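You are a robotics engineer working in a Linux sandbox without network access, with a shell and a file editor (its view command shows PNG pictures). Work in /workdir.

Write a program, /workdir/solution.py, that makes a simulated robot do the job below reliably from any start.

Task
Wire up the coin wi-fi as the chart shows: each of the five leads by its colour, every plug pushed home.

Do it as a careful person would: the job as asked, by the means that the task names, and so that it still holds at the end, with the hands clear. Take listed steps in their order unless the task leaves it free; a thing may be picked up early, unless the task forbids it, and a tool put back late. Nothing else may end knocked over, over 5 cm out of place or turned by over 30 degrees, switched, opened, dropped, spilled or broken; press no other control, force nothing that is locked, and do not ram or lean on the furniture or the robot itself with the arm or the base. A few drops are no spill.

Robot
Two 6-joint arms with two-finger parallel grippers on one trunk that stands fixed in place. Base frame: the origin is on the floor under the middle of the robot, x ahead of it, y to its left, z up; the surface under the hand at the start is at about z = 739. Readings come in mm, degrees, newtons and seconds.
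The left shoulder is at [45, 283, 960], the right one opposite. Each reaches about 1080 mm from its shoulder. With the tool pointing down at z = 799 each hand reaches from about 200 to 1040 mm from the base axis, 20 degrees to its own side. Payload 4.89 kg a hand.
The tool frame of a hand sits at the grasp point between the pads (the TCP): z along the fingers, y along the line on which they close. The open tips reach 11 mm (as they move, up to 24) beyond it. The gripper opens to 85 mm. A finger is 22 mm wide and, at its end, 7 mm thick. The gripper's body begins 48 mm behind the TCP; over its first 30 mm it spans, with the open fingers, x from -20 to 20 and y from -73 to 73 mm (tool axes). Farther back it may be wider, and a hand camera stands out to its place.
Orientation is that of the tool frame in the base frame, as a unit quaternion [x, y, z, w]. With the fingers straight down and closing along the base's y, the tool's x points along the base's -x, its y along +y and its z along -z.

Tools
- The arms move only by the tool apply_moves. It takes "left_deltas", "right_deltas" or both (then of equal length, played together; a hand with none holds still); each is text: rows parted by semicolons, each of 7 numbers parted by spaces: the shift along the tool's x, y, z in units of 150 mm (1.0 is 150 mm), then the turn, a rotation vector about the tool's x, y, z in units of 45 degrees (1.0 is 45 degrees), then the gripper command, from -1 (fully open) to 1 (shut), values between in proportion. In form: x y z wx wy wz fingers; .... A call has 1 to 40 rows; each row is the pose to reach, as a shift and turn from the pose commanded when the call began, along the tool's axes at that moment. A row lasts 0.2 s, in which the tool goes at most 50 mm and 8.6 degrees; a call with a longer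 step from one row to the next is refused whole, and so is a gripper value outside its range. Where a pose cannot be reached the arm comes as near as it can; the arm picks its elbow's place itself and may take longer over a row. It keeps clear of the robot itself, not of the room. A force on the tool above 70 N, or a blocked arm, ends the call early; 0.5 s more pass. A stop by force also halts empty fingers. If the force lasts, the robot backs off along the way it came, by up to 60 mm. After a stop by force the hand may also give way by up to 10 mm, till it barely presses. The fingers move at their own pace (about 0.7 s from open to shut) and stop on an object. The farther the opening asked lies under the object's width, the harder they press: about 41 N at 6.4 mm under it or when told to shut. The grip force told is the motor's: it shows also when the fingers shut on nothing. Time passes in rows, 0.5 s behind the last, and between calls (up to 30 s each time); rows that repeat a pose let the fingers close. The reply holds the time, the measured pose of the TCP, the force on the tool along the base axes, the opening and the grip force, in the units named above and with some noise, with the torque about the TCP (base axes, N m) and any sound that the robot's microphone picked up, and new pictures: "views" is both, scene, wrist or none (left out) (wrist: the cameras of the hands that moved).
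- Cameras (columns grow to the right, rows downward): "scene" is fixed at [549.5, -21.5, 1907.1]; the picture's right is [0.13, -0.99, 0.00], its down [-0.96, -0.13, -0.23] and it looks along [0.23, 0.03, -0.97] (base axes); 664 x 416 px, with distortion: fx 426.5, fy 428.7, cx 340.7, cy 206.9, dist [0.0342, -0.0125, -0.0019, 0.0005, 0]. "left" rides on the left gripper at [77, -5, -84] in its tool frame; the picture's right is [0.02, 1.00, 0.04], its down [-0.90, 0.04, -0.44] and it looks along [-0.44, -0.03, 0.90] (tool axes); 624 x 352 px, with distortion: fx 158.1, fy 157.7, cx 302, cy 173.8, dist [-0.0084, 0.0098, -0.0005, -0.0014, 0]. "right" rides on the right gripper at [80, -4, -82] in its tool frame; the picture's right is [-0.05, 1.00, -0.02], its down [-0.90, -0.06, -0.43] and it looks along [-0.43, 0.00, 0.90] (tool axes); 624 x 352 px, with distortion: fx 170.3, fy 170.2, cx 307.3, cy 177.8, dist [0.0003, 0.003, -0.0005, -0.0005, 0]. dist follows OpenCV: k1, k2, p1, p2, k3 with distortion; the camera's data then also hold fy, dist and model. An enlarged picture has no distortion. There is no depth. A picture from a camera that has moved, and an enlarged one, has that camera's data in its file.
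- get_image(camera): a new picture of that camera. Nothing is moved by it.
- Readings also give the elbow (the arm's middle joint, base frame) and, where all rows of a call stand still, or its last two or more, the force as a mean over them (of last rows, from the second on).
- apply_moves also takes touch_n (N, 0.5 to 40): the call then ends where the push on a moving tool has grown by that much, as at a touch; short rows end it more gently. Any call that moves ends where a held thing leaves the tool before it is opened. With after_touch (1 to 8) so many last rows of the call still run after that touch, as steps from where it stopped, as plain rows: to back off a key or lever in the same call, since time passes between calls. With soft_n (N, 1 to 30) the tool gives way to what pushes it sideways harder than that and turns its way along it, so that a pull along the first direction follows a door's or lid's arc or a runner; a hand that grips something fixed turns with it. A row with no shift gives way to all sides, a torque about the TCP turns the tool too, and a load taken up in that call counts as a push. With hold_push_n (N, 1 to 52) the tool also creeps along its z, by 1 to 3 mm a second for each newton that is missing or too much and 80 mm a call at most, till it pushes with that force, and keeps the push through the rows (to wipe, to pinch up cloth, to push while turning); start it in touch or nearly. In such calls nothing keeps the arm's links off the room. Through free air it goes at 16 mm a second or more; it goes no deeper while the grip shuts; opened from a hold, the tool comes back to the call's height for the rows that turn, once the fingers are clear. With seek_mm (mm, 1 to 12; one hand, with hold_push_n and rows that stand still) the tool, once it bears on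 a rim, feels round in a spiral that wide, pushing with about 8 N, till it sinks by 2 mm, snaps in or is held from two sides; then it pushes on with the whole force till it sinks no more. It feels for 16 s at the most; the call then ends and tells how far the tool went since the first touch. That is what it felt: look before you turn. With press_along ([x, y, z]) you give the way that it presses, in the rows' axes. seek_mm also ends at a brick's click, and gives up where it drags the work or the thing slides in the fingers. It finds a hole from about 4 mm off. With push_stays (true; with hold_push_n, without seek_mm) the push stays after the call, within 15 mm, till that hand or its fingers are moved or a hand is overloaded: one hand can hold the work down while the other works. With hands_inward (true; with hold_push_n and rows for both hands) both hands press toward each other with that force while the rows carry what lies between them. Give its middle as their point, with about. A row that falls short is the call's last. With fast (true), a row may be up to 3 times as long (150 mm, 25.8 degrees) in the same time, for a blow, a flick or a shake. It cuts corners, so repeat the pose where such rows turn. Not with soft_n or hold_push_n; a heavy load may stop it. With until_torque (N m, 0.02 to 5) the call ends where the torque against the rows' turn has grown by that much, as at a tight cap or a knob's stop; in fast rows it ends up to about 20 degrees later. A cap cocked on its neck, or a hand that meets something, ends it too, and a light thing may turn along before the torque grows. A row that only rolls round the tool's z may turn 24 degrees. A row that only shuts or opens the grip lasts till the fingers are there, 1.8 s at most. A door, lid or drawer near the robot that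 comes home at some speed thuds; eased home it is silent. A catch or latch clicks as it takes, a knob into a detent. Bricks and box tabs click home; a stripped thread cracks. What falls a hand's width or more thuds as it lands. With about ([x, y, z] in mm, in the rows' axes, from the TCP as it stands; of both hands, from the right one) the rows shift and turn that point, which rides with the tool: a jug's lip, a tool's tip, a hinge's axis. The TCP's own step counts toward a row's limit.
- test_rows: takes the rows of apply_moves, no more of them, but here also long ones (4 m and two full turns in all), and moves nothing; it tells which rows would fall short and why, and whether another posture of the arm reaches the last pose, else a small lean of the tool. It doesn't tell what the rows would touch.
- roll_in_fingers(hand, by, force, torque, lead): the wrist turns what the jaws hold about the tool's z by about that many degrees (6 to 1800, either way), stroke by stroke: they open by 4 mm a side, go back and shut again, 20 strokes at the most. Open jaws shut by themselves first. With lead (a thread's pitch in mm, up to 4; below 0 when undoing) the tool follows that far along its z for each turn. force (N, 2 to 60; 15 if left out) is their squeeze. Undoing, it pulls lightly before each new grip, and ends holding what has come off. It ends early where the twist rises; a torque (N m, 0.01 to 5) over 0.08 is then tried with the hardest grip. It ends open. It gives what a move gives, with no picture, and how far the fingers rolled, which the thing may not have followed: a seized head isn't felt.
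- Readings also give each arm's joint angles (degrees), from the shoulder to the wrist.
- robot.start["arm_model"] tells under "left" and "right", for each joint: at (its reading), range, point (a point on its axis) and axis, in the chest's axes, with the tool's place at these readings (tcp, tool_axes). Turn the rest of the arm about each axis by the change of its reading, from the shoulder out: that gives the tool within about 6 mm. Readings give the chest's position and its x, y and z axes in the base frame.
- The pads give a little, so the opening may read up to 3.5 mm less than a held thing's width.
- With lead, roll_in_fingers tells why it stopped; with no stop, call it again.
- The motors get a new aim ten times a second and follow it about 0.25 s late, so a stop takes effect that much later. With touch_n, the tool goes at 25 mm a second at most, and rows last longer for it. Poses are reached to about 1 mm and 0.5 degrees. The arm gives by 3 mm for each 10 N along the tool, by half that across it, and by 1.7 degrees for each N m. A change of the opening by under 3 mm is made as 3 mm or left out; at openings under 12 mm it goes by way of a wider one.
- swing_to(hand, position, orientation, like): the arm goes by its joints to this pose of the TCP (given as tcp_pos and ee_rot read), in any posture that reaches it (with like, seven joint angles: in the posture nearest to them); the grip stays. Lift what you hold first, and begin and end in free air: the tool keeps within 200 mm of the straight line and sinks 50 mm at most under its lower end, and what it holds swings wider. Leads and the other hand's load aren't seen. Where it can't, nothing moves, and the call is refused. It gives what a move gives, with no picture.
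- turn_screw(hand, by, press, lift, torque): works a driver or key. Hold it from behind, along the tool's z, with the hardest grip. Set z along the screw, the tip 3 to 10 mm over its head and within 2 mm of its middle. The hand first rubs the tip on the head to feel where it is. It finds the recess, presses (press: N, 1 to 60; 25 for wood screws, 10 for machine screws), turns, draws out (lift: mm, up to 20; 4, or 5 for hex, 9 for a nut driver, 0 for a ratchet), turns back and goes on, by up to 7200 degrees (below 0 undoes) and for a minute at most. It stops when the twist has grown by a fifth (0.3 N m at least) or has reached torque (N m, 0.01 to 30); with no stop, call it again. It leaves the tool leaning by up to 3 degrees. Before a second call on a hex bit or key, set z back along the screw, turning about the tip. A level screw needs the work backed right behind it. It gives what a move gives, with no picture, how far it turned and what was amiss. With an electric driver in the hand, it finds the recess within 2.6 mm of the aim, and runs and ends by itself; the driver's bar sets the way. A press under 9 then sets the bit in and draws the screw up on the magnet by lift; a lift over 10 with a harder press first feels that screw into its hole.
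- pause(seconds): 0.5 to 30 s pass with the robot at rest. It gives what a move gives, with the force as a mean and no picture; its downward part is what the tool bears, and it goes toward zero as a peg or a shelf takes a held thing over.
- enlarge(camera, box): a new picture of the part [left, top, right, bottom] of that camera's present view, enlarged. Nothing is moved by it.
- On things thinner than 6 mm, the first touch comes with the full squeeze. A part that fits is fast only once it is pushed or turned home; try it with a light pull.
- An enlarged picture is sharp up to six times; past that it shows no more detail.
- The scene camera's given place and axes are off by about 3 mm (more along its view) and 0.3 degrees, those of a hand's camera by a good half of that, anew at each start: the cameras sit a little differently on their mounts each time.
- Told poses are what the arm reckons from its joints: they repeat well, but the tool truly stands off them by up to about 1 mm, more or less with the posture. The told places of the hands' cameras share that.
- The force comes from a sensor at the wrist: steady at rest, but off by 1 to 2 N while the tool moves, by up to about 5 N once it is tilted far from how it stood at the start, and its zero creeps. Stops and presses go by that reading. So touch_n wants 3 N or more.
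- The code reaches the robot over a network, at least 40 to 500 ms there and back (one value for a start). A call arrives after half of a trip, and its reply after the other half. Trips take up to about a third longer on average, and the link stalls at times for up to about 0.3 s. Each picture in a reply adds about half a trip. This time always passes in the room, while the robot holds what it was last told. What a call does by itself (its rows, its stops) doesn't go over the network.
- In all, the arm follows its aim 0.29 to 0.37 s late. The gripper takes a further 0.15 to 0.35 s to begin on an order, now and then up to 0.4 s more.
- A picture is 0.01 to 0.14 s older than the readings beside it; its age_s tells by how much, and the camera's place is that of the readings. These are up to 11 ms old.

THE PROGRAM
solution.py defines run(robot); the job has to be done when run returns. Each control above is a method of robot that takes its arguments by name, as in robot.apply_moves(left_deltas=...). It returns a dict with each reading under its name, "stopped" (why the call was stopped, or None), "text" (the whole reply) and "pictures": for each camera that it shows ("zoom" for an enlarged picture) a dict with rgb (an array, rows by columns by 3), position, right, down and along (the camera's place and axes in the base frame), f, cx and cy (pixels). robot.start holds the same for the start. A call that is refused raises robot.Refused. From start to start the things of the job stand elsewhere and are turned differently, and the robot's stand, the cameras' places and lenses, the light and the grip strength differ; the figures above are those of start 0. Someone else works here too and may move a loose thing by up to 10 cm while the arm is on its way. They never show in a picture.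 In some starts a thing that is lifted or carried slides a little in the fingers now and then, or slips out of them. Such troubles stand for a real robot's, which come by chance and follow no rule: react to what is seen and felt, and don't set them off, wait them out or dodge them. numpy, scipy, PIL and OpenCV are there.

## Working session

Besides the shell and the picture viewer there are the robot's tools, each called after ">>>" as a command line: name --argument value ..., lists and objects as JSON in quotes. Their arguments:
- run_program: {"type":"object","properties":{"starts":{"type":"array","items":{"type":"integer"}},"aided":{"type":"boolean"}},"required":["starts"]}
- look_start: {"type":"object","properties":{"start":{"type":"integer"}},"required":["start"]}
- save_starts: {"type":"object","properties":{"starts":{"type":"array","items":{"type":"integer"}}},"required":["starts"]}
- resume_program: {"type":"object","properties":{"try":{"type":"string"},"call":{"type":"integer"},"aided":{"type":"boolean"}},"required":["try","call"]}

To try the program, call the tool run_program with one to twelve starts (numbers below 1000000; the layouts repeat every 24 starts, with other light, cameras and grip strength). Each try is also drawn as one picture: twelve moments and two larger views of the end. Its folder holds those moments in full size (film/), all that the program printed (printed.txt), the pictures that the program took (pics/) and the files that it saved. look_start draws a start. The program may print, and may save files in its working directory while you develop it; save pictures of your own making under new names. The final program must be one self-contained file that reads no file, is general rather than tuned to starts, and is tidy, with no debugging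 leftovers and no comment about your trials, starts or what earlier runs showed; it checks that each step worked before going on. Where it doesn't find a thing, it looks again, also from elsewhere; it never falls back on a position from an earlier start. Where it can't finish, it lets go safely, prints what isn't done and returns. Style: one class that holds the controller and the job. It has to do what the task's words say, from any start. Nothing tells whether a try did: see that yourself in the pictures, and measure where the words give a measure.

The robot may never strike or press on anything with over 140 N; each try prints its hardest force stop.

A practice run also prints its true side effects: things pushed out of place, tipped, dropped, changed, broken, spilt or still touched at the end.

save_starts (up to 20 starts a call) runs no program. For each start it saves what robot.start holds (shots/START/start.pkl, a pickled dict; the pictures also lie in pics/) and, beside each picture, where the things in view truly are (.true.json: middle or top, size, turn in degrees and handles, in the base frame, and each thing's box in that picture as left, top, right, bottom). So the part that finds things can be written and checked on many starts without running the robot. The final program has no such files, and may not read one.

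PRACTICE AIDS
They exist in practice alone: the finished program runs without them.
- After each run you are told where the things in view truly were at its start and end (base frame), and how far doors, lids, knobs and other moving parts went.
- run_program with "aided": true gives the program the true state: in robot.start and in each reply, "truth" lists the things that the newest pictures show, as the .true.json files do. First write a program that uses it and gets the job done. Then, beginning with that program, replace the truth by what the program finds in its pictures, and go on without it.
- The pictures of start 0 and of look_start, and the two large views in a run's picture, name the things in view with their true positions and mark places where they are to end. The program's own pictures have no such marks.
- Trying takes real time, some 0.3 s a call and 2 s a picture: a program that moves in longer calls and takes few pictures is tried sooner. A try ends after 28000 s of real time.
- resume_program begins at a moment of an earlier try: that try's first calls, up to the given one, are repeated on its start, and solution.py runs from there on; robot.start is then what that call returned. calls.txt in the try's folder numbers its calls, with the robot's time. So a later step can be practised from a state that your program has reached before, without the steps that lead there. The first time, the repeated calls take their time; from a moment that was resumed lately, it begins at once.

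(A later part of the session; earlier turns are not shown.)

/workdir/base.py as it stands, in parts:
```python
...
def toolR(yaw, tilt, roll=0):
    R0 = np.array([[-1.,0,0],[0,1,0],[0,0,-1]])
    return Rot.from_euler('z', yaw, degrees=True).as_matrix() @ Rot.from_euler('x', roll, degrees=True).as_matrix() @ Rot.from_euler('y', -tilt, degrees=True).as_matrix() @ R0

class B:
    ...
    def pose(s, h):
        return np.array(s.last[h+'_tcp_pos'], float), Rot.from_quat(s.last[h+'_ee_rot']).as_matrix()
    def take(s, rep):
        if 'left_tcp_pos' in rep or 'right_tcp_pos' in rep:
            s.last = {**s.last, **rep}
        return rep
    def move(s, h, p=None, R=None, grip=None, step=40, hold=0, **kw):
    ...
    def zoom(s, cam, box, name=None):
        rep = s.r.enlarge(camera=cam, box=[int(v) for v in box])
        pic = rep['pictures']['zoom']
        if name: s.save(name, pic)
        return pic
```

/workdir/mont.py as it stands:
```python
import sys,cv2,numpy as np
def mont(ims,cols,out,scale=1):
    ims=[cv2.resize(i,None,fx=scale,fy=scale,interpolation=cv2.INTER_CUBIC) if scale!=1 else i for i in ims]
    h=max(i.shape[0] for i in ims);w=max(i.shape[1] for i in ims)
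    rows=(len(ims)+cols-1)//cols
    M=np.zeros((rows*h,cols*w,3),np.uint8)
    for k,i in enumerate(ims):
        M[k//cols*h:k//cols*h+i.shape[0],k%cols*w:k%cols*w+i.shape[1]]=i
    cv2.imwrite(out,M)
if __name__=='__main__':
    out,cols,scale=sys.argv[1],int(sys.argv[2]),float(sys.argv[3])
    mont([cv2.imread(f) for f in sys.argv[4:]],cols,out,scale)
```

View /workdir/v/a.png

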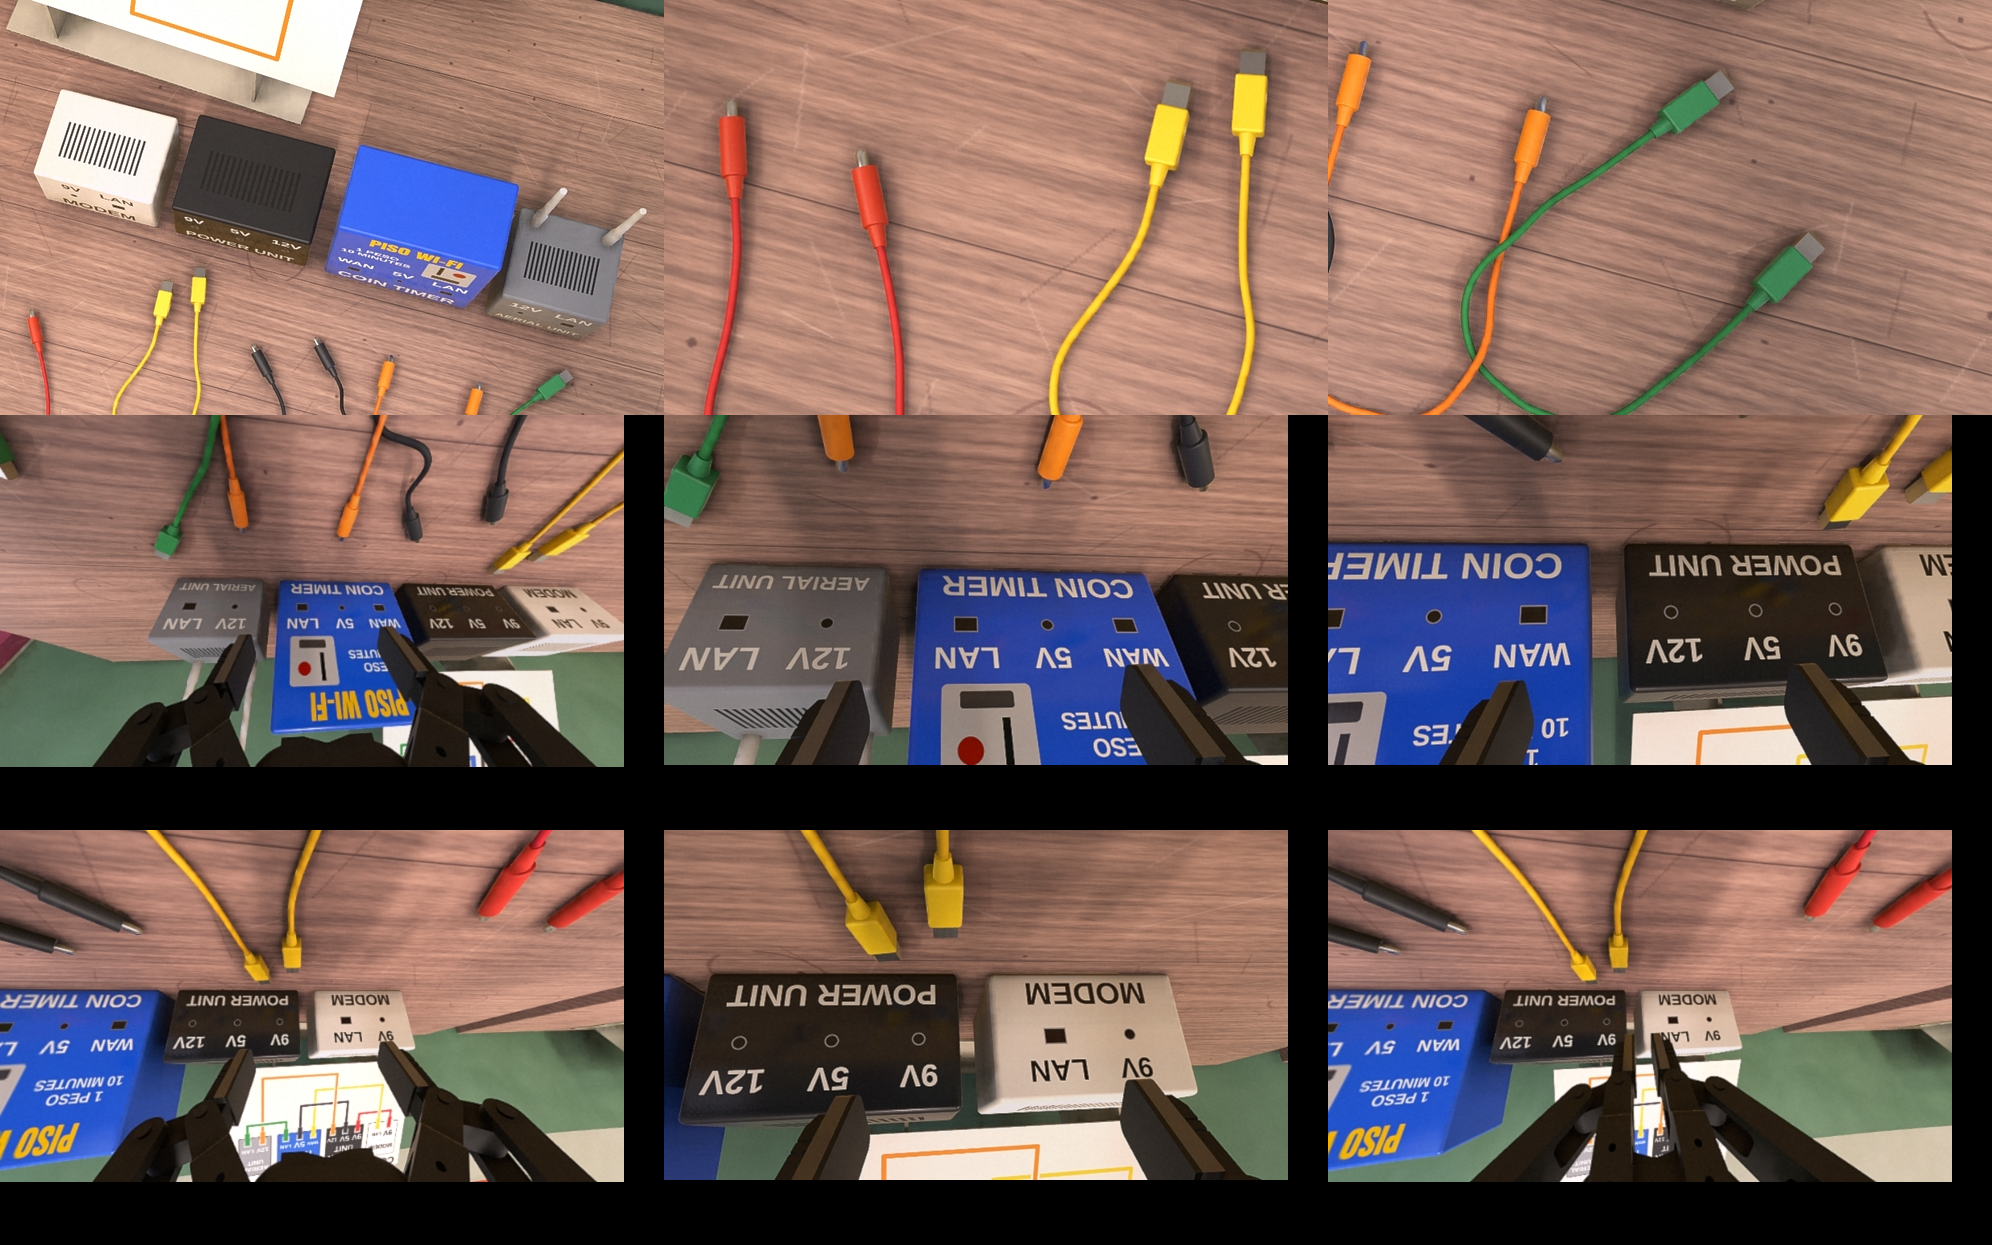

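```bash
cd /workdir; cat > geo.py <<'E'
import json,cv2,numpy as np
def load(p):
    d=json.load(open(p+'.json'))
    d={k:(np.array(v,float) if isinstance(v,list) else v) for k,v in d.items()}
    d['rgb']=cv2.imread(p+'.png')[:,:,::-1].copy()
    return d
def ray(c,u,v):
    K=np.array([[c['f'],0,c['cx']],[0,c.get('fy',c['f']),c['cy']],[0,0,1]])
    x,y=cv2.undistortPoints(np.array([[[u,v]]],float),K,c.get('dist',np.zeros(5)))[0,0]
    d=c['right']*x+c['down']*y+c['along']
    return c['position'],d/np.linalg.norm(d)
def tri(obs):
    A=np.zeros((3,3));b=np.zeros(3);rs=[ray(*o) for o in obs]
    for p,d in rs:
        M=np.eye(3)-np.outer(d,d);A+=M;b+=M@p
    x=np.linalg.solve(A,b)
    return x.round(1),[round(float(np.linalg.norm(np.cross(x-p,d))),2) for p,d in rs]
def onz(c,u,v,z):
    p,d=ray(c,u,v);return p+d*(z-p[2])/d[2]
E
python3 -c "
from geo import *
P='runs/003_start0/pics/'
a,b,c,s=[load(P+n) for n in ['005_zoom','007_zoom','009_zoom','001_zoom']]
r=load(P+'004_right');r8=load(P+'008_right')
print('aer LAN',tri([(a,69,208),(s,568,325)]))
print('aer 12',tri([(a,162,208),(s,520,313)]))
print('tim LAN',tri([(a,302,210),(s,446,294)]))
print('tim 5',tri([(a,383,210),(b,106,201),(r8,64,196)]))
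print('tim WAN',tri([(a,461,210),(b,205,199),(r8,119,195)]))
print('pow 12',tri([(a,570,211),(b,343,196),(c,75,212)]))
print('pow 5',tri([(b,427,195),(c,168,210)]))
print('pow 9',tri([(b,507,194),(c,254,209)]))
print('mod LAN',tri([(c,391,205),(s,118,207),(r,552,194)]))
print('mod 9',tri([(c,465,204),(s,74,195),(r,584,194)]))
print('tim top', tri([(s,333,223),(r,417,311)]), tri([(s,497,260),(r,272,316)]))
print('pow top', tri([(s,172,204),(b,560,263),(c,298,279)]), tri([(s,321,237),(b,291,285),(c,15,292)]))
"
```

```text
aer LAN (array([ 834. , -339.3,  786.5]), [0.74, 0.74])
aer 12 (array([ 840.3, -289.3,  785.9]), [1.4, 1.4])
tim LAN (array([ 851.3, -210.4,  785.6]), [1.16, 1.16])
tim 5 (array([ 858.7, -162.2,  785.1]), [0.29, 0.38, 0.67])
tim WAN (array([ 865. , -112.5,  784.9]), [0.54, 0.6, 0.98])
pow 12 (array([874.9, -38.2, 784.3]), [0.2, 0.45, 0.63])
pow 5 (array([882.5,  11.3, 784.1]), [0.4, 0.4])
pow 9 (array([887.9,  60.6, 784.7]), [0.51, 0.51])
mod LAN (array([901.1, 147.6, 783.4]), [2.22, 1.88, 0.92])
mod 9 (array([907.7, 197.4, 783.5]), [2.31, 1.53, 2.0])
tim top (array([881.6, -89.4, 904.4]), [14.92, 14.92]) (array([ 858.8, -238. ,  902.9]), [3.18, 3.18])
pow top (array([898.2,  86.7, 825.6]), [1.38, 1.06, 1.88]) (array([883.2, -69.3, 828.1]), [0.2, 1.98, 1.93])
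```

```bash
cd /workdir; cat base.py > solution.py; cat >> solution.py <<'E'

def project(c, P):
    d = np.asarray(P, float) - c['position']; z = d @ c['along']
    return np.array([c['cx'] + c['f']*(d@c['right'])/z, c['cy'] + c.get('fy', c['f'])*(d@c['down'])/z])
def zoom_at(b, cam, P, half):
    c = b.r.get_image(camera=cam)['pictures'][cam]
    u, v = project(c, P); h, w = c['rgb'].shape[:2]
    hw = w/2/half; hh = h/2/half
    return b.zoom(cam, [u-hw, v-hh, u+hw, v+hh])
def run(robot):
    b = B(robot)
    # close looks at plugs and sockets
    b.move('right', [770,-339,830], toolR(0,0))
    zoom_at(b,'right',[776,-339,745],5)
    b.move('right', [810,-250,830], toolR(0,0))
    zoom_at(b,'right',[748,-258,745],5)
    b.move('right', [780,-280,830], toolR(-7.8,40))
    zoom_at(b,'right',[834,-339,785],6)
    zoom_at(b,'right',[840,-289,785],6)
    zoom_at(b,'right',[776,-339,745],6)
    b.move('right', [780,-180,830], toolR(-7.8,40))
    zoom_at(b,'right',[851,-210,785],6)
    zoom_at(b,'right',[875,-38,785],6)
    zoom_at(b,'right',[776,-339,745],6)
    # table touch
    b.move('right', [700,-480,830], toolR(0,0), grip=0.7)
    b.move('right', [700,-480,775], toolR(0,0))
    b.move('right', [700,-480,750], toolR(0,0), touch_n=4, step=3)
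    print(robot.pause(seconds=0.5)['text'])
    b.move('right', [700,-480,785], toolR(0,25))
    b.move('right', [700,-480,750], toolR(0,25), touch_n=4, step=3)
    print(robot.pause(seconds=0.5)['text'])
    b.move('right', [700,-480,785], toolR(0,25))
    b.move('left', [600,100,900], toolR(0,0))
    zoom_at(b,'left',[700,-480,800],3)
E
```

```text
(no output)
```

>>> run_program --starts '[0]'

```text
start 0: the program crashed; ended at 38 s after 31 calls; force stops 0; side effects: none; picture: runs/004_start0/film.png
truly, at the start (base frame, mm): red lead middle [671.0, 235.0, 742.0]; red plug middle [779.0, 286.0, 745.0], turned -77.0 degrees; red plug middle [764.0, 218.0, 745.0], turned -69.0 degrees; yellow lead middle [720.0, 73.0, 742.0]; yellow plug middle [812.0, 86.0, 745.0], turned -95.0 degrees; yellow plug middle [832.0, 50.0, 745.0], turned -86.0 degrees; black lead middle [683.0, -108.0, 745.0]; black plug middle [760.0, -29.0, 745.0], turned -55.0 degrees; black plug middle [776.0, -95.0, 746.0], turned -55.0 degrees; orange lead middle [655.0, -193.0, 744.0]; orange plug middle [765.0, -162.0, 746.0], turned -99.0 degrees; orange plug middle [748.0, -258.0, 745.0], turned -101.0 degrees; green lead middle [665.0, -290.0, 743.0]; green plug middle [776.0, -339.0, 745.0], turned -137.0 degrees; green plug middle [696.0, -392.0, 745.0], turned -129.0 degrees
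truly, at the end (base frame, mm): red lead middle [671.0, 235.0, 742.0]; red plug middle [779.0, 286.0, 745.0], turned -77.0 degrees; red plug middle [764.0, 218.0, 745.0], turned -69.0 degrees; yellow lead middle [720.0, 73.0, 742.0]; yellow plug middle [812.0, 86.0, 745.0], turned -95.0 degrees; yellow plug middle [832.0, 50.0, 745.0], turned -86.0 degrees; black lead middle [683.0, -108.0, 745.0]; black plug middle [760.0, -29.0, 745.0], turned -55.0 degrees; black plug middle [776.0, -95.0, 746.0], turned -55.0 degrees; orange lead middle [655.0, -193.0, 744.0]; orange plug middle [765.0, -162.0, 746.0], turned -99.0 degrees; orange plug middle [748.0, -258.0, 745.0], turned -101.0 degrees; green lead middle [665.0, -290.0, 743.0]; green plug middle [776.0, -339.0, 745.0], turned -137.0 degrees; green plug middle [696.0, -392.0, 745.0], turned -129.0 degrees
ght_moment: [-0.02, -0.01, 0.02]
right_grip_width: 12.7
right_gripper_force: 0.0
right_joint angles: [-17.4, 38.3, 0.0, 99.0, 137.2, 90.0, -17.6]
right_elbow: [313.9, -491.9, 1294.1]
chest position: [-0.1, 0.1, 960.1]
chest axes: [[1.0, 0.0, 0.0], [0.0, 1.0, 0.0], [0.0, 0.0, 1.0]]
right to [ 700. -480.  785.] at [699.9, -479.5, 785.3] F [-0.4, -0.3, -0.6] M [0.02, -0.08, -0.02] w 12.7 None t 29.3
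right to [ 700. -480.  750.] at [699.9, -479.5, 765.6] F [-0.8, -0.9, 0.5] M [0.11, -0.12, 0.02] w 12.7 stopped in row 9 (right hand): the force on the tool changed by as much as was asked; the commanded pose now lies on the row's line, as far along as the tool got t 31.9
t: 33.3
left_tcp_pos: [583.1, 229.0, 1145.5]
left_ee_rot: [0.001, 1.0, 0.0, 0.0]
left_ft_force: [0.1, -0.1, 0.5]
left_mean force: [0.13, -0.11, 0.37]
left_moment: [0.02, 0.0, 0.0]
left_grip_width: 85.3
left_gripper_force: 0.1
left_joint angles: [6.1, 6.6, 0.0, 82.6, 89.2, 90.0, 6.0]
left_elbow: [108.1, 408.0, 1382.1]
right_tcp_pos: [699.8, -479.5, 765.6]
right_ee_rot: [0.002, 0.976, -0.002, 0.216]
right_ft_force: [-0.5, -1.0, -0.1]
right_mean force: [-0.67, -0.78, 0.05]
right_moment: [0.11, -0.07, 0.04]
right_grip_width: 12.7
right_gripper_force: 0.1
right_joint angles: [-20.5, 37.6, 0.0, 116.1, 177.4, 81.8, -18.6]
right_elbow: [305.0, -504.1, 1296.9]
chest position: [-0.1, 0.1, 960.1]
chest axes: [[1.0, 0.0, 0.0], [0.0, 1.0, 0.0], [0.0, 0.0, 1.0]]
right to [ 700. -480.  785.] at [699.9, -480.4, 785.4] F [0.0, -0.6, 0.0] M [0.08, -0.03, 0.02] w 12.7 None t 34.6
left to [600. 100. 900.] at [599.9, 99.9, 899.3] F [0.5, 0.2, 0.4] M [-0.03, 0.07, 0.01] w 85.3 None t 36.9
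Traceback (most recent call last):
  File "solution.py", line 70, in run
    zoom_at(b,'left',[700,-480,800],3)
    ~~~~~~~^^^^^^^^^^^^^^^^^^^^^^^^^^^
  File "solution.py", line 44, in zoom_at
    return b.zoom(cam, [u-hw, v-hh, u+hw, v+hh])
           ~~~~~~^^^^^^^^^^^^^^^^^^^^^^^^^^^^^^^
  File "solution.py", line 32, in zoom
    rep = s.r.enlarge(camera=cam, box=[int(v) for v in box])
Refused: -148 is not a number from 0 to 624
```

```bash
cd /workdir/runs/004_start0; grep "^right to" printed.txt | cut -c1-150; cd pics; python3 /workdir/mont.py /workdir/v/a.png 3 1 *_zoom.png
```

```text
right to [ 770. -339.  830.] at [769.9, -339.1, 830.4] F [-0.1, -0.1, -0.2] M [0.0, -0.03, 0.01] w 85.3 None t 3.0
right to [ 810. -250.  830.] at [810.0, -250.1, 829.8] F [0.5, -0.1, -0.2] M [0.01, 0.06, 0.0] w 85.3 None t 6.5
right to [ 780. -280.  830.] at [780.2, -280.2, 829.6] F [-1.1, -0.7, 0.3] M [0.05, -0.09, 0.02] w 85.3 None t 10.6
right to [ 780. -180.  830.] at [780.1, -180.9, 829.9] F [-0.8, -1.3, -0.2] M [0.11, -0.11, 0.07] w 85.3 None t 16.1
right to [ 700. -480.  830.] at [699.7, -480.2, 830.9] F [0.6, 0.0, 0.4] M [0.01, 0.1, 0.02] w 12.7 None t 21.8
right to [ 700. -480.  775.] at [700.4, -478.9, 774.6] F [0.2, -0.8, 0.1] M [0.12, 0.01, 0.02] w 12.7 None t 24.0
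right to [ 700. -480.  750.] at [700.5, -479.9, 763.3] F [0.0, 0.3, 0.5] M [-0.03, -0.02, 0.01] w 12.7 stopped in row 6 (right hand): the force on the
right to [ 700. -480.  785.] at [699.9, -479.5, 785.3] F [-0.4, -0.3, -0.6] M [0.02, -0.08, -0.02] w 12.7 None t 29.3
right to [ 700. -480.  750.] at [699.9, -479.5, 765.6] F [-0.8, -0.9, 0.5] M [0.11, -0.12, 0.02] w 12.7 stopped in row 9 (right hand): the force on th
right to [ 700. -480.  785.] at [699.9, -480.4, 785.4] F [0.0, -0.6, 0.0] M [0.08, -0.03, 0.02] w 12.7 None t 34.6
```

View /workdir/v/a.png

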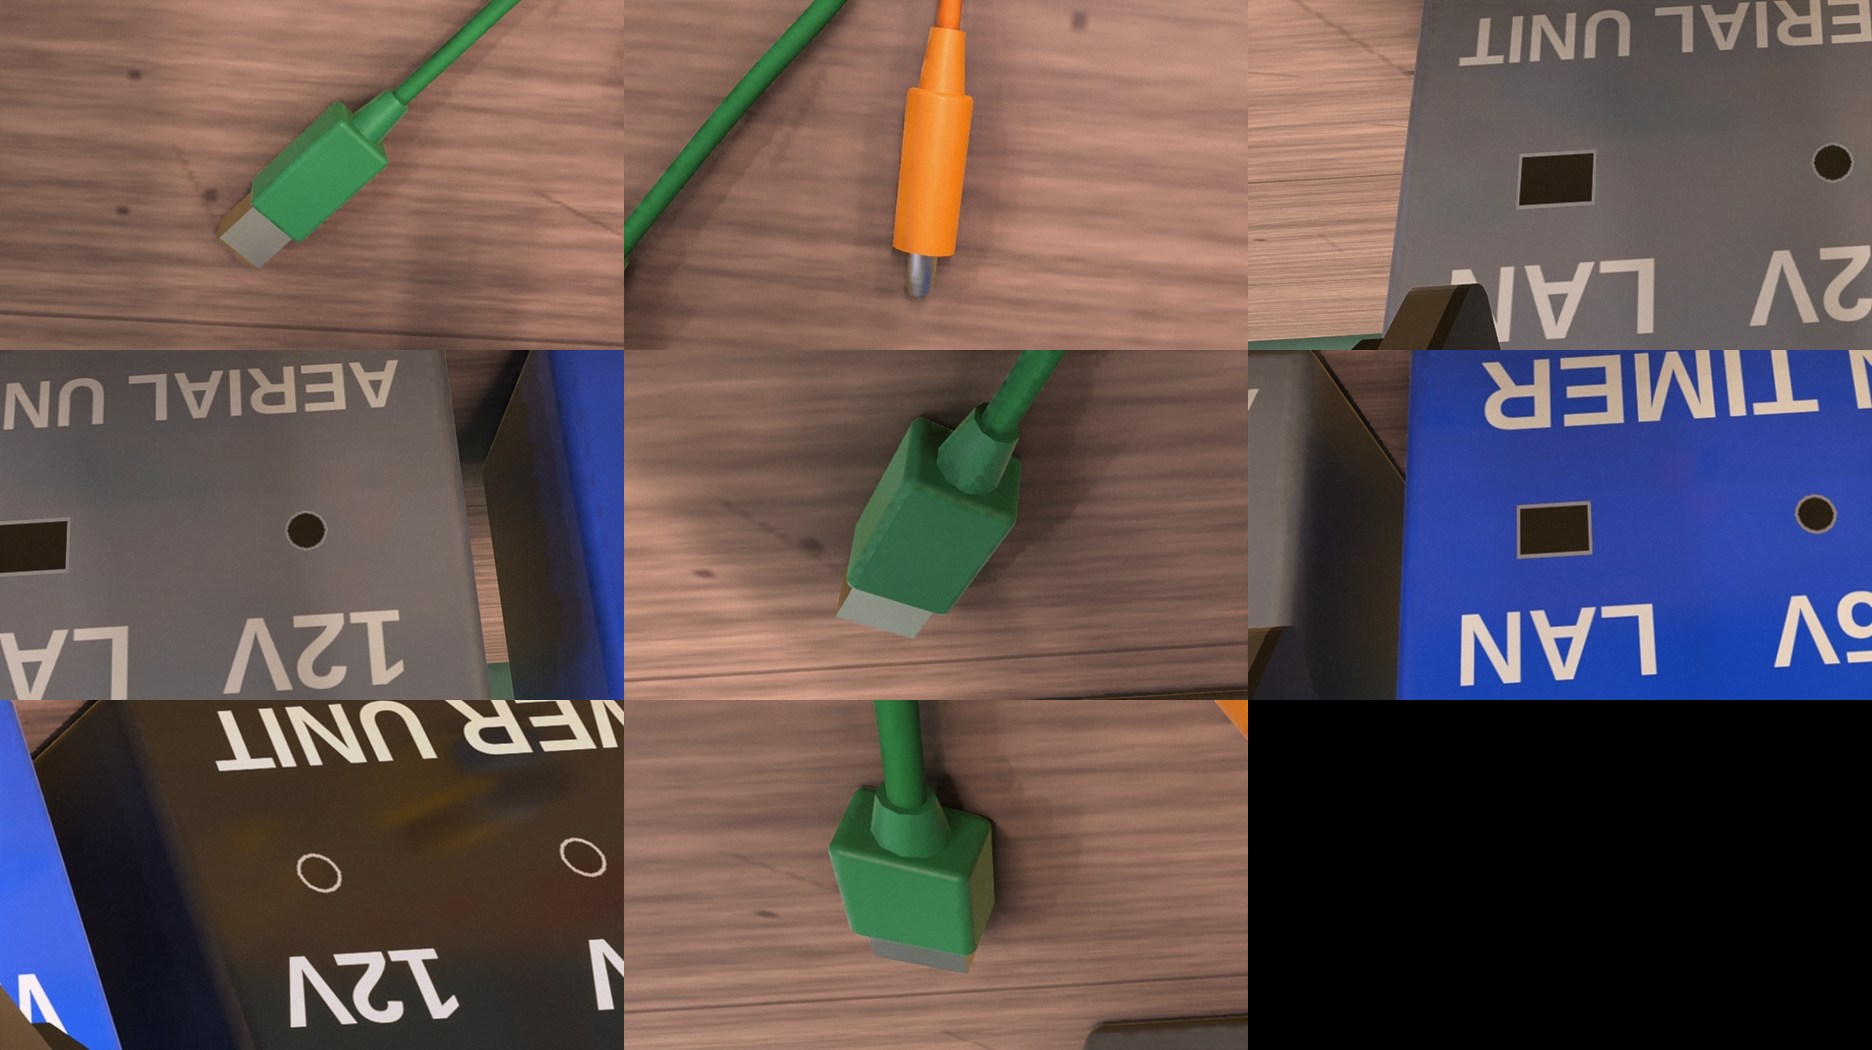

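```bash
cd /workdir; ls runs/004_start0/pics/*zoom.png; python3 -c "
from geo import *
import glob
Z=[load(p[:-4]) for p in sorted(glob.glob('runs/004_start0/pics/*zoom.png'))]
o=Z[1]
for n,(u,v) in dict(tip=(917-624,297),front=(924-624,253),back=(940-624,93),rel=(948-624,30),L=(893-624,245),R=(955-624,253),tl=(906-624,275),tr=(934-624,278),cl=(939-624,10),cr=(962-624,10)).items(): print(n,onz(o,u,v,745).round(1))
g=Z[0]
for n,(u,v,z) in dict(n1=(220,237,749),n2=(260,267,749),f1=(253,205,751),f2=(299,241,751),b1=(342,121,751),b2=(387,158,751),rel=(400,99,745)).items(): print(n,onz(g,u,v,z).round(1))
print(tri([(Z[0],220,237),(Z[4],837-624,616-350),(Z[7],872-624,957-700)]),tri([(Z[0],260,267),(Z[4],914-624,638-350),(Z[7],968-624,973-700)]))
a=load('runs/003_start0/pics/005_zoom');b=load('runs/003_start0/pics/007_zoom')
print('aer LAN',tri([(a,69,208),(Z[2],1556-1248,179)]))
print('aer 12',tri([(a,162,208),(Z[2],1833-1248,162),(Z[3],306,530-350)]))
print('tim LAN',tri([(a,302,210),(Z[5],1554-1248,530-350),(b,5,203)]))
print('tim 5',tri([(a,383,210),(b,106,201),(Z[5],1816-1248,514-350)]))
def onface(c,u,v):
    p,d=ray(c,u,v);n=np.array([np.cos(np.radians(7.8)),-np.sin(np.radians(7.8)),0]);t=(np.array([834,-339.3,786])-p)@n/(d@n);q=p+t*d;return np.round([q@[-n[1],n[0],0],q[2]],1)
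for u,v in [(1519,155),(1595,150),(1593,205),(1517,209),(1521,157),(1592,153),(1591,202),(1520,206),(1813,162),(1853,162),(1816,162),(1850,162)]: print(onface(Z[2],u-1248,v))
"
```

```text
runs/004_start0/pics/003_zoom.png
runs/004_start0/pics/007_zoom.png
runs/004_start0/pics/010_zoom.png
runs/004_start0/pics/013_zoom.png
runs/004_start0/pics/015_zoom.png
runs/004_start0/pics/018_zoom.png
runs/004_start0/pics/021_zoom.png
runs/004_start0/pics/023_zoom.png
tip [ 770.4 -263.8  745. ]
front [ 761.8 -261.8  745. ]
back [ 733.3 -256.7  745. ]
rel [ 723.3 -254.6  745. ]
L [ 759.9 -267.7  745. ]
R [ 762.1 -255.7  745. ]
tl [ 765.9 -265.7  745. ]
tr [ 766.8 -260.2  745. ]
cl [ 720.1 -256.   745. ]
cr [ 720.3 -252.   745. ]
n1 [ 787.6 -360.6  749. ]
n2 [ 796.  -352.3  749. ]
f1 [ 778.8 -352.6  751. ]
f2 [ 788.5 -343.1  751. ]
b1 [ 760.2 -332.8  751. ]
b2 [ 769.3 -323.6  751. ]
rel [ 758.5 -320.1  745. ]
(array([ 786.3, -360.5,  750.6]), [0.27, 0.48, 0.28]) (array([ 794.9, -352.4,  750.3]), [0.27, 0.44, 0.19])
aer LAN (array([ 835.7, -341.4,  784.9]), [0.37, 0.37])
aer 12 (array([ 840.9, -291. ,  785. ]), [0.47, 0.26, 0.21])
tim LAN (array([ 854.8, -211.8,  784.1]), [0.28, 0.32, 0.2])
tim 5 (array([ 858.3, -162. ,  784.9]), [0.2, 0.09, 0.25])
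[-231.1  780.3]
[-217.3  780.1]
[-217.2  790.4]
[-230.8  790.4]
[-230.8  780.7]
[-217.8  780.6]
[-217.6  789.8]
[-230.3  789.9]
[-177.6  784.6]
[-170.4  785.1]
[-177.   784.7]
[-170.9  785. ]
```

```bash
cd /workdir; cat base.py > solution.py; cat >> solution.py <<'E'

def project(c, P):
    d = np.asarray(P, float) - c['position']; z = d @ c['along']
    return np.array([c['cx'] + c['f']*(d@c['right'])/z, c['cy'] + c.get('fy', c['f'])*(d@c['down'])/z])
def zoom_at(b, cam, P, half, c=None):
    c = c or b.r.get_image(camera=cam)['pictures'][cam]
    u, v = project(c, P); h, w = c['rgb'].shape[:2]
    hw = w/2/half; hh = h/2/half
    u = np.clip(u, hw, w-hw); v = np.clip(v, hh, h-hh)
    return b.zoom(cam, [u-hw, v-hh, u+hw, v+hh])
def ax(yaw): return np.array([np.cos(np.radians(yaw)), np.sin(np.radians(yaw)), 0])
UP = np.array([0,0,1.])
def plugs(robot):
    T = robot.get_image(camera='scene')['truth']
    T = T['things'] if isinstance(T, dict) else T
    for t in T:
        if 'plug' in t['name']: print('   ', t['name'], t['centre'], t['yaw'], t['tilt'], t['foot_top_z'])
    return T
def do(b, h, name, near, S, lan):
    robot = b.r
    T = [t for t in plugs(robot) if t['name'] == name]
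    t = min(T, key=lambda t: np.linalg.norm(np.array(t['centre'][:2])-near))
    yaw = t['yaw']+90; a = ax(yaw); F = np.array(t['centre']) + a*(13.5 if lan else 15); F[2] = 745
    R = toolR(yaw, 25); g = F - 23*a; g[2] = 739+26.6+1
    b.move(h, g+UP*60, R, grip=1-2*28/85)
    b.move(h, g+UP*8, R, hold=1)
    b.move(h, g, R, hold=1, views='wrist')
    b.move(h, g, R, grip=1, hold=3)
    off = R.T @ (F-b.pose(h)[0])
    print('off', off, b.last[h+'_gripper_force'])
    n = ax(-7.8); R2 = toolR(-7.8, 25)
    b.move(h, g+UP*45, R, step=20)
    S = np.array(S); goal = S - R2@off
    tipl = 12 if lan else 9
    b.move(h, goal - n*(tipl+25), R2, step=25)
    rep = b.move(h, goal - n*(tipl+4), R2, hold=1, views='both')
    zoom_at(b, h, S-n*15, 4, rep['pictures'][h])
    plugs(robot)
    rows = '; '.join(['0 0 0 0 0 0 1']*3)
    rep = b.take(robot.apply_moves(**{h+'_deltas': rows}, hold_push_n=25, seek_mm=4, press_along=list(R2.T@n), views='both'))
    print('\n'.join(l for l in rep['text'].split('\n') if not l.startswith(('left','chest'))))
    print('rel', (b.pose(h)[0]-goal)@np.c_[n, np.cross(UP,n), UP])
    zoom_at(b, h, S-n*15, 4, rep['pictures'][h])
    plugs(robot)
    p, R = b.pose(h)
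    b.move(h, p, R, grip=1-2*26/85, hold=3)
    b.move(h, p+UP*50-n*15, R, views='both')
    plugs(robot)
def run(robot):
    b = B(robot)
    do(b, 'right', 'orange plug', [748,-258], [840.9,-291,785], False)
    do(b, 'right', 'green plug', [776,-339], [834.5,-340.8,785], True)
E
```

```text
(no output)
```

>>> run_program --starts '[0]' --aided true

```text
start 0: the program ran to its end; ended at 56 s after 32 calls; force stops 0; side effects: none; picture: runs/005_start0/film.png
truly, at the start (base frame, mm): red lead middle [671.0, 235.0, 742.0]; red plug middle [779.0, 286.0, 745.0], turned -77.0 degrees; red plug middle [764.0, 218.0, 745.0], turned -69.0 degrees; yellow lead middle [720.0, 73.0, 742.0]; yellow plug middle [812.0, 86.0, 745.0], turned -95.0 degrees; yellow plug middle [832.0, 50.0, 745.0], turned -86.0 degrees; black lead middle [683.0, -108.0, 745.0]; black plug middle [760.0, -29.0, 745.0], turned -55.0 degrees; black plug middle [776.0, -95.0, 746.0], turned -55.0 degrees; orange lead middle [655.0, -193.0, 744.0]; orange plug middle [765.0, -162.0, 746.0], turned -99.0 degrees; orange plug middle [748.0, -258.0, 745.0], turned -101.0 degrees; green lead middle [665.0, -290.0, 743.0]; green plug middle [776.0, -339.0, 745.0], turned -137.0 degrees; green plug middle [696.0, -392.0, 745.0], turned -129.0 degrees
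truly, at the end (base frame, mm): red lead middle [671.0, 235.0, 742.0]; red plug middle [779.0, 286.0, 745.0], turned -77.0 degrees; red plug middle [764.0, 218.0, 745.0], turned -69.0 degrees; yellow lead middle [720.0, 73.0, 742.0]; yellow plug middle [812.0, 86.0, 745.0], turned -95.0 degrees; yellow plug middle [832.0, 50.0, 745.0], turned -86.0 degrees; black lead middle [684.0, -110.0, 745.0]; black plug middle [760.0, -29.0, 745.0], turned -55.0 degrees; black plug middle [776.0, -95.0, 745.0], turned -55.0 degrees; orange lead middle [702.0, -225.0, 754.0]; orange plug middle [766.0, -159.0, 746.0], turned -99.0 degrees; orange plug middle [829.0, -289.0, 785.0], turned -98.0 degrees; green lead middle [682.0, -291.0, 750.0]; green plug middle [803.0, -337.0, 749.0], turned -123.0 degrees; green plug middle [698.0, -395.0, 745.0], turned -137.0 degrees
-86.0 90 [739.0, 751.0]
    black plug [760.0, -29.0, 745.0] -55.0 90 [739.0, 752.0]
    black plug [776.0, -95.0, 745.0] -55.0 89 [738.0, 753.0]
    orange plug [766.0, -159.0, 746.0] -100.0 88 [737.0, 754.0]
    orange plug [829.0, -289.0, 785.0] -98.0 89 [777.0, 792.0]
    green plug [806.0, -337.0, 788.0] -98.0 76 [776.0, 800.0]
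    green plug [698.0, -394.0, 745.0] -139.0 90 [739.0, 751.0]
t: 49.7
right_tcp_pos: [807.5, -336.3, 809.1]
right_ee_rot: [0.075, 0.98, -0.015, 0.184]
right_ft_force: [-3.1, 0.5, 0.9]
right_mean force: [-7.86, 0.74, 0.58]
right_moment: [-0.1, -0.15, 0.02]
right_grip_width: 14.8
right_gripper_force: 41.3
right_joint angles: [-3.2, 42.0, 0.0, 93.1, 156.3, 92.1, 5.1]
right_elbow: [345.0, -429.1, 1275.9]
right joints allow a turn about the tool's z of: [170.0, -180.0]
the right tool went since the first touch: [1.9, 0.4, 1.8]
stopped in row 3 (right hand): it sank and bears again, or is held from two sides; the commanded pose is now the measured one
rel [-4.3595883   1.26823073  3.        ]
    red plug [779.0, 286.0, 745.0] -77.0 90 [739.0, 751.0]
    red plug [764.0, 218.0, 745.0] -69.0 90 [739.0, 751.0]
    yellow plug [812.0, 86.0, 745.0] -95.0 90 [739.0, 751.0]
    yellow plug [832.0, 50.0, 745.0] -86.0 90 [739.0, 751.0]
    black plug [760.0, -29.0, 745.0] -55.0 90 [739.0, 752.0]
    black plug [776.0, -95.0, 745.0] -55.0 89 [738.0, 753.0]
    orange plug [766.0, -159.0, 746.0] -100.0 88 [737.0, 754.0]
    orange plug [829.0, -289.0, 785.0] -98.0 89 [777.0, 792.0]
    green plug [815.0, -337.0, 791.0] -99.0 73 [778.0, 804.0]
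    green plug [698.0, -395.0, 745.0] -137.0 90 [739.0, 751.0]
right to [ 807.5 -336.3  809.1] at [807.5, -336.3, 809.1] F [-1.0, -0.1, -0.4] M [-0.01, -0.14, -0.02] w 25.5 None t 53.3
right to [ 792.6 -334.3  859.1] at [793.6, -334.9, 858.0] F [0.1, -0.6, -0.3] M [0.05, -0.02, 0.0] w 25.5 None t 54.6
    red plug [779.0, 286.0, 745.0] -77.0 90 [739.0, 751.0]
    red plug [764.0, 218.0, 745.0] -69.0 90 [739.0, 751.0]
    yellow plug [812.0, 86.0, 745.0] -95.0 90 [739.0, 751.0]
    yellow plug [832.0, 50.0, 745.0] -86.0 90 [739.0, 751.0]
    black plug [760.0, -29.0, 745.0] -55.0 90 [739.0, 752.0]
    black plug [776.0, -95.0, 745.0] -55.0 89 [738.0, 753.0]
    orange plug [766.0, -159.0, 746.0] -99.0 88 [738.0, 753.0]
    orange plug [829.0, -289.0, 785.0] -98.0 89 [777.0, 792.0]
    green plug [803.0, -337.0, 749.0] -123.0 78 [737.0, 762.0]
    green plug [698.0, -395.0, 745.0] -137.0 90 [739.0, 751.0]
```

```bash
cd /workdir/runs/005_start0; grep -v "red plug\|yellow plug\|black plug\|elbow\|joint" printed.txt | cut -c1-170 | head -64; cd pics; ls *.png | tr '\n' ' '; python3 /workdir/mont.py /workdir/v/a.png 3 0.8 $(ls *_right.png *_zoom.png | tail -n +2)
```

```text
    orange plug [765.0, -162.0, 746.0] -99.0 88 [739.0, 753.0]
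    orange plug [748.0, -258.0, 745.0] -101.0 90 [738.0, 752.0]
    green plug [776.0, -339.0, 745.0] -137.0 90 [739.0, 751.0]
    green plug [696.0, -392.0, 745.0] -129.0 90 [739.0, 751.0]
right to [ 740.1 -256.5  826.6] at [739.0, -256.6, 826.3] F [-0.8, -0.7, 0.1] M [0.05, -0.1, 0.03] w 27.6 None t 3.4
right to [ 740.1 -256.5  774.6] at [741.8, -256.5, 774.8] F [-0.9, -0.6, 0.3] M [0.06, -0.09, 0.03] w 27.6 None t 4.9
right to [ 740.1 -256.5  766.6] at [739.9, -256.8, 766.8] F [-0.3, -0.7, 0.0] M [0.08, -0.04, 0.01] w 27.6 None t 6.3
right to [ 740.1 -256.5  766.6] at [739.9, -256.8, 766.8] F [-0.1, -0.6, -0.1] M [0.06, -0.03, 0.0] w 11.7 None t 8.2
off [-11.79527323   0.36760024  29.55386487] 41.0
right to [ 740.1 -256.5  811.6] at [739.6, -255.8, 811.4] F [-0.5, -0.6, -0.3] M [0.06, -0.07, -0.01] w 11.7 None t 9.8
right to [ 784.2 -283.6  806.8] at [784.9, -283.4, 806.4] F [-0.5, -0.2, -0.1] M [0.0, -0.06, 0.0] w 11.7 None t 11.3
right to [ 805.  -286.5  806.8] at [804.9, -286.7, 807.3] F [-0.9, -0.7, -1.1] M [0.07, -0.18, 0.03] w 11.7 None t 12.7
    orange plug [765.0, -160.0, 746.0] -102.0 88 [738.0, 754.0]
    orange plug [813.0, -287.0, 786.0] -98.0 90 [779.0, 793.0]
    green plug [793.0, -371.0, 750.0] -147.0 78 [736.0, 763.0]
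    green plug [696.0, -393.0, 745.0] -134.0 90 [739.0, 751.0]
t: 20.4
right_tcp_pos: [824.8, -288.4, 806.8]
right_ee_rot: [0.067, 0.988, -0.016, 0.135]
right_ft_force: [-1.2, 0.0, 0.5]
right_mean force: [-10.71, 0.63, 0.73]
right_moment: [-0.04, -0.09, 0.0]
right_grip_width: 11.7
right_gripper_force: 40.8
the right tool went since the first touch: [10.2, -0.7, -0.5]
heard: snap
stopped in row 3 (right hand): it sank and bears again, or is held from two sides; the commanded pose is now the measured one
rel [6.87625026 0.75852391 0.        ]
    orange plug [765.0, -160.0, 746.0] -102.0 88 [737.0, 754.0]
    orange plug [829.0, -289.0, 785.0] -98.0 88 [777.0, 792.0]
    green plug [795.0, -372.0, 749.0] -149.0 78 [736.0, 763.0]
    green plug [697.0, -393.0, 745.0] -138.0 90 [739.0, 751.0]
right to [ 824.8 -288.4  806.8] at [824.8, -288.4, 806.8] F [-0.4, 0.2, 0.4] M [-0.06, -0.04, -0.01] w 25.5 None t 24.0
right to [ 809.9 -286.4  856.8] at [809.9, -286.4, 856.3] F [0.0, -1.0, -0.6] M [0.11, -0.03, 0.02] w 25.5 None t 25.4
    orange plug [765.0, -160.0, 746.0] -102.0 88 [737.0, 754.0]
    orange plug [829.0, -289.0, 785.0] -98.0 88 [777.0, 792.0]
    green plug [795.0, -372.0, 750.0] -149.0 78 [736.0, 763.0]
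    green plug [697.0, -393.0, 745.0] -138.0 90 [739.0, 751.0]
    orange plug [765.0, -160.0, 746.0] -102.0 88 [737.0, 754.0]
    orange plug [829.0, -289.0, 785.0] -98.0 88 [777.0, 792.0]
    green plug [795.0, -372.0, 750.0] -149.0 78 [736.0, 763.0]
    green plug [697.0, -393.0, 745.0] -138.0 90 [739.0, 751.0]
right to [ 790.1 -363.9  826.6] at [791.0, -363.7, 826.8] F [-0.1, 0.7, -0.7] M [-0.16, -0.06, -0.03] w 28.9 None t 29.1
right to [ 790.1 -363.9  774.6] at [789.5, -364.3, 774.3] F [0.1, 0.8, -0.5] M [-0.16, -0.03, -0.04] w 28.9 None t 30.7
right to [ 790.1 -363.9  766.6] at [790.6, -363.9, 767.2] F [-0.7, 0.7, -0.4] M [-0.14, -0.11, 0.0] w 28.9 None t 32.0
right to [ 790.1 -363.9  766.6] at [789.7, -364.1, 766.1] F [-0.4, 0.7, -0.2] M [-0.1, -0.08, 0.0] w 14.8 None t 34.0
off [-11.92903325   0.4741859   28.84387365] 40.9
right to [ 790.1 -363.9  811.6] at [790.3, -363.2, 812.0] F [0.3, 1.0, -0.6] M [-0.19, 0.0, -0.06] w 14.8 None t 35.5
right to [ 775.  -333.1  806.1] at [773.8, -333.2, 806.5] F [-0.7, -0.4, -0.6] M [0.03, -0.13, -0.01] w 14.8 None t 37.9
right to [ 795.8 -336.   806.1] at [796.2, -335.9, 805.7] F [-0.9, -0.4, -0.6] M [0.03, -0.16, -0.01] w 14.8 None t 39.3
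    orange plug [766.0, -159.0, 746.0] -100.0 88 [737.0, 754.0]
    orange plug [829.0, -289.0, 785.0] -98.0 89 [777.0, 792.0]
    green plug [806.0, -337.0, 788.0] -98.0 76 [776.0, 800.0]
    green plug [698.0, -394.0, 745.0] -139.0 90 [739.0, 751.0]
t: 49.7
right_tcp_pos: [807.5, -336.3, 809.1]
right_ee_rot: [0.075, 0.98, -0.015, 0.184]
right_ft_force: [-3.1, 0.5, 0.9]
right_mean force: [-7.86, 0.74, 0.58]
right_moment: [-0.1, -0.15, 0.02]
right_grip_width: 14.8
right_gripper_force: 41.3
the right tool went since the first touch: [1.9, 0.4, 1.8]
stopped in row 3 (right hand): it sank and bears again, or is held from two sides; the commanded pose is now the measured one
000_left.png 000_right.png 000_scene.png 001_scene.png 004_right.png 010_right.png 010_scene.png 011_zoom.png 012_scene.png 013_right.png 013_scene.png 014_zoom.png 015_scene.png 017_right.png 017_scene.png 018_scene.png 019_scene.png 022_right.png 028_right.png 028_scene.png 029_zoom.png 030_scene.png 031_right.png 031_scene.png 032_zoom.png 033_scene.png 035_right.png 035_scene.png 036_scene.png 
```

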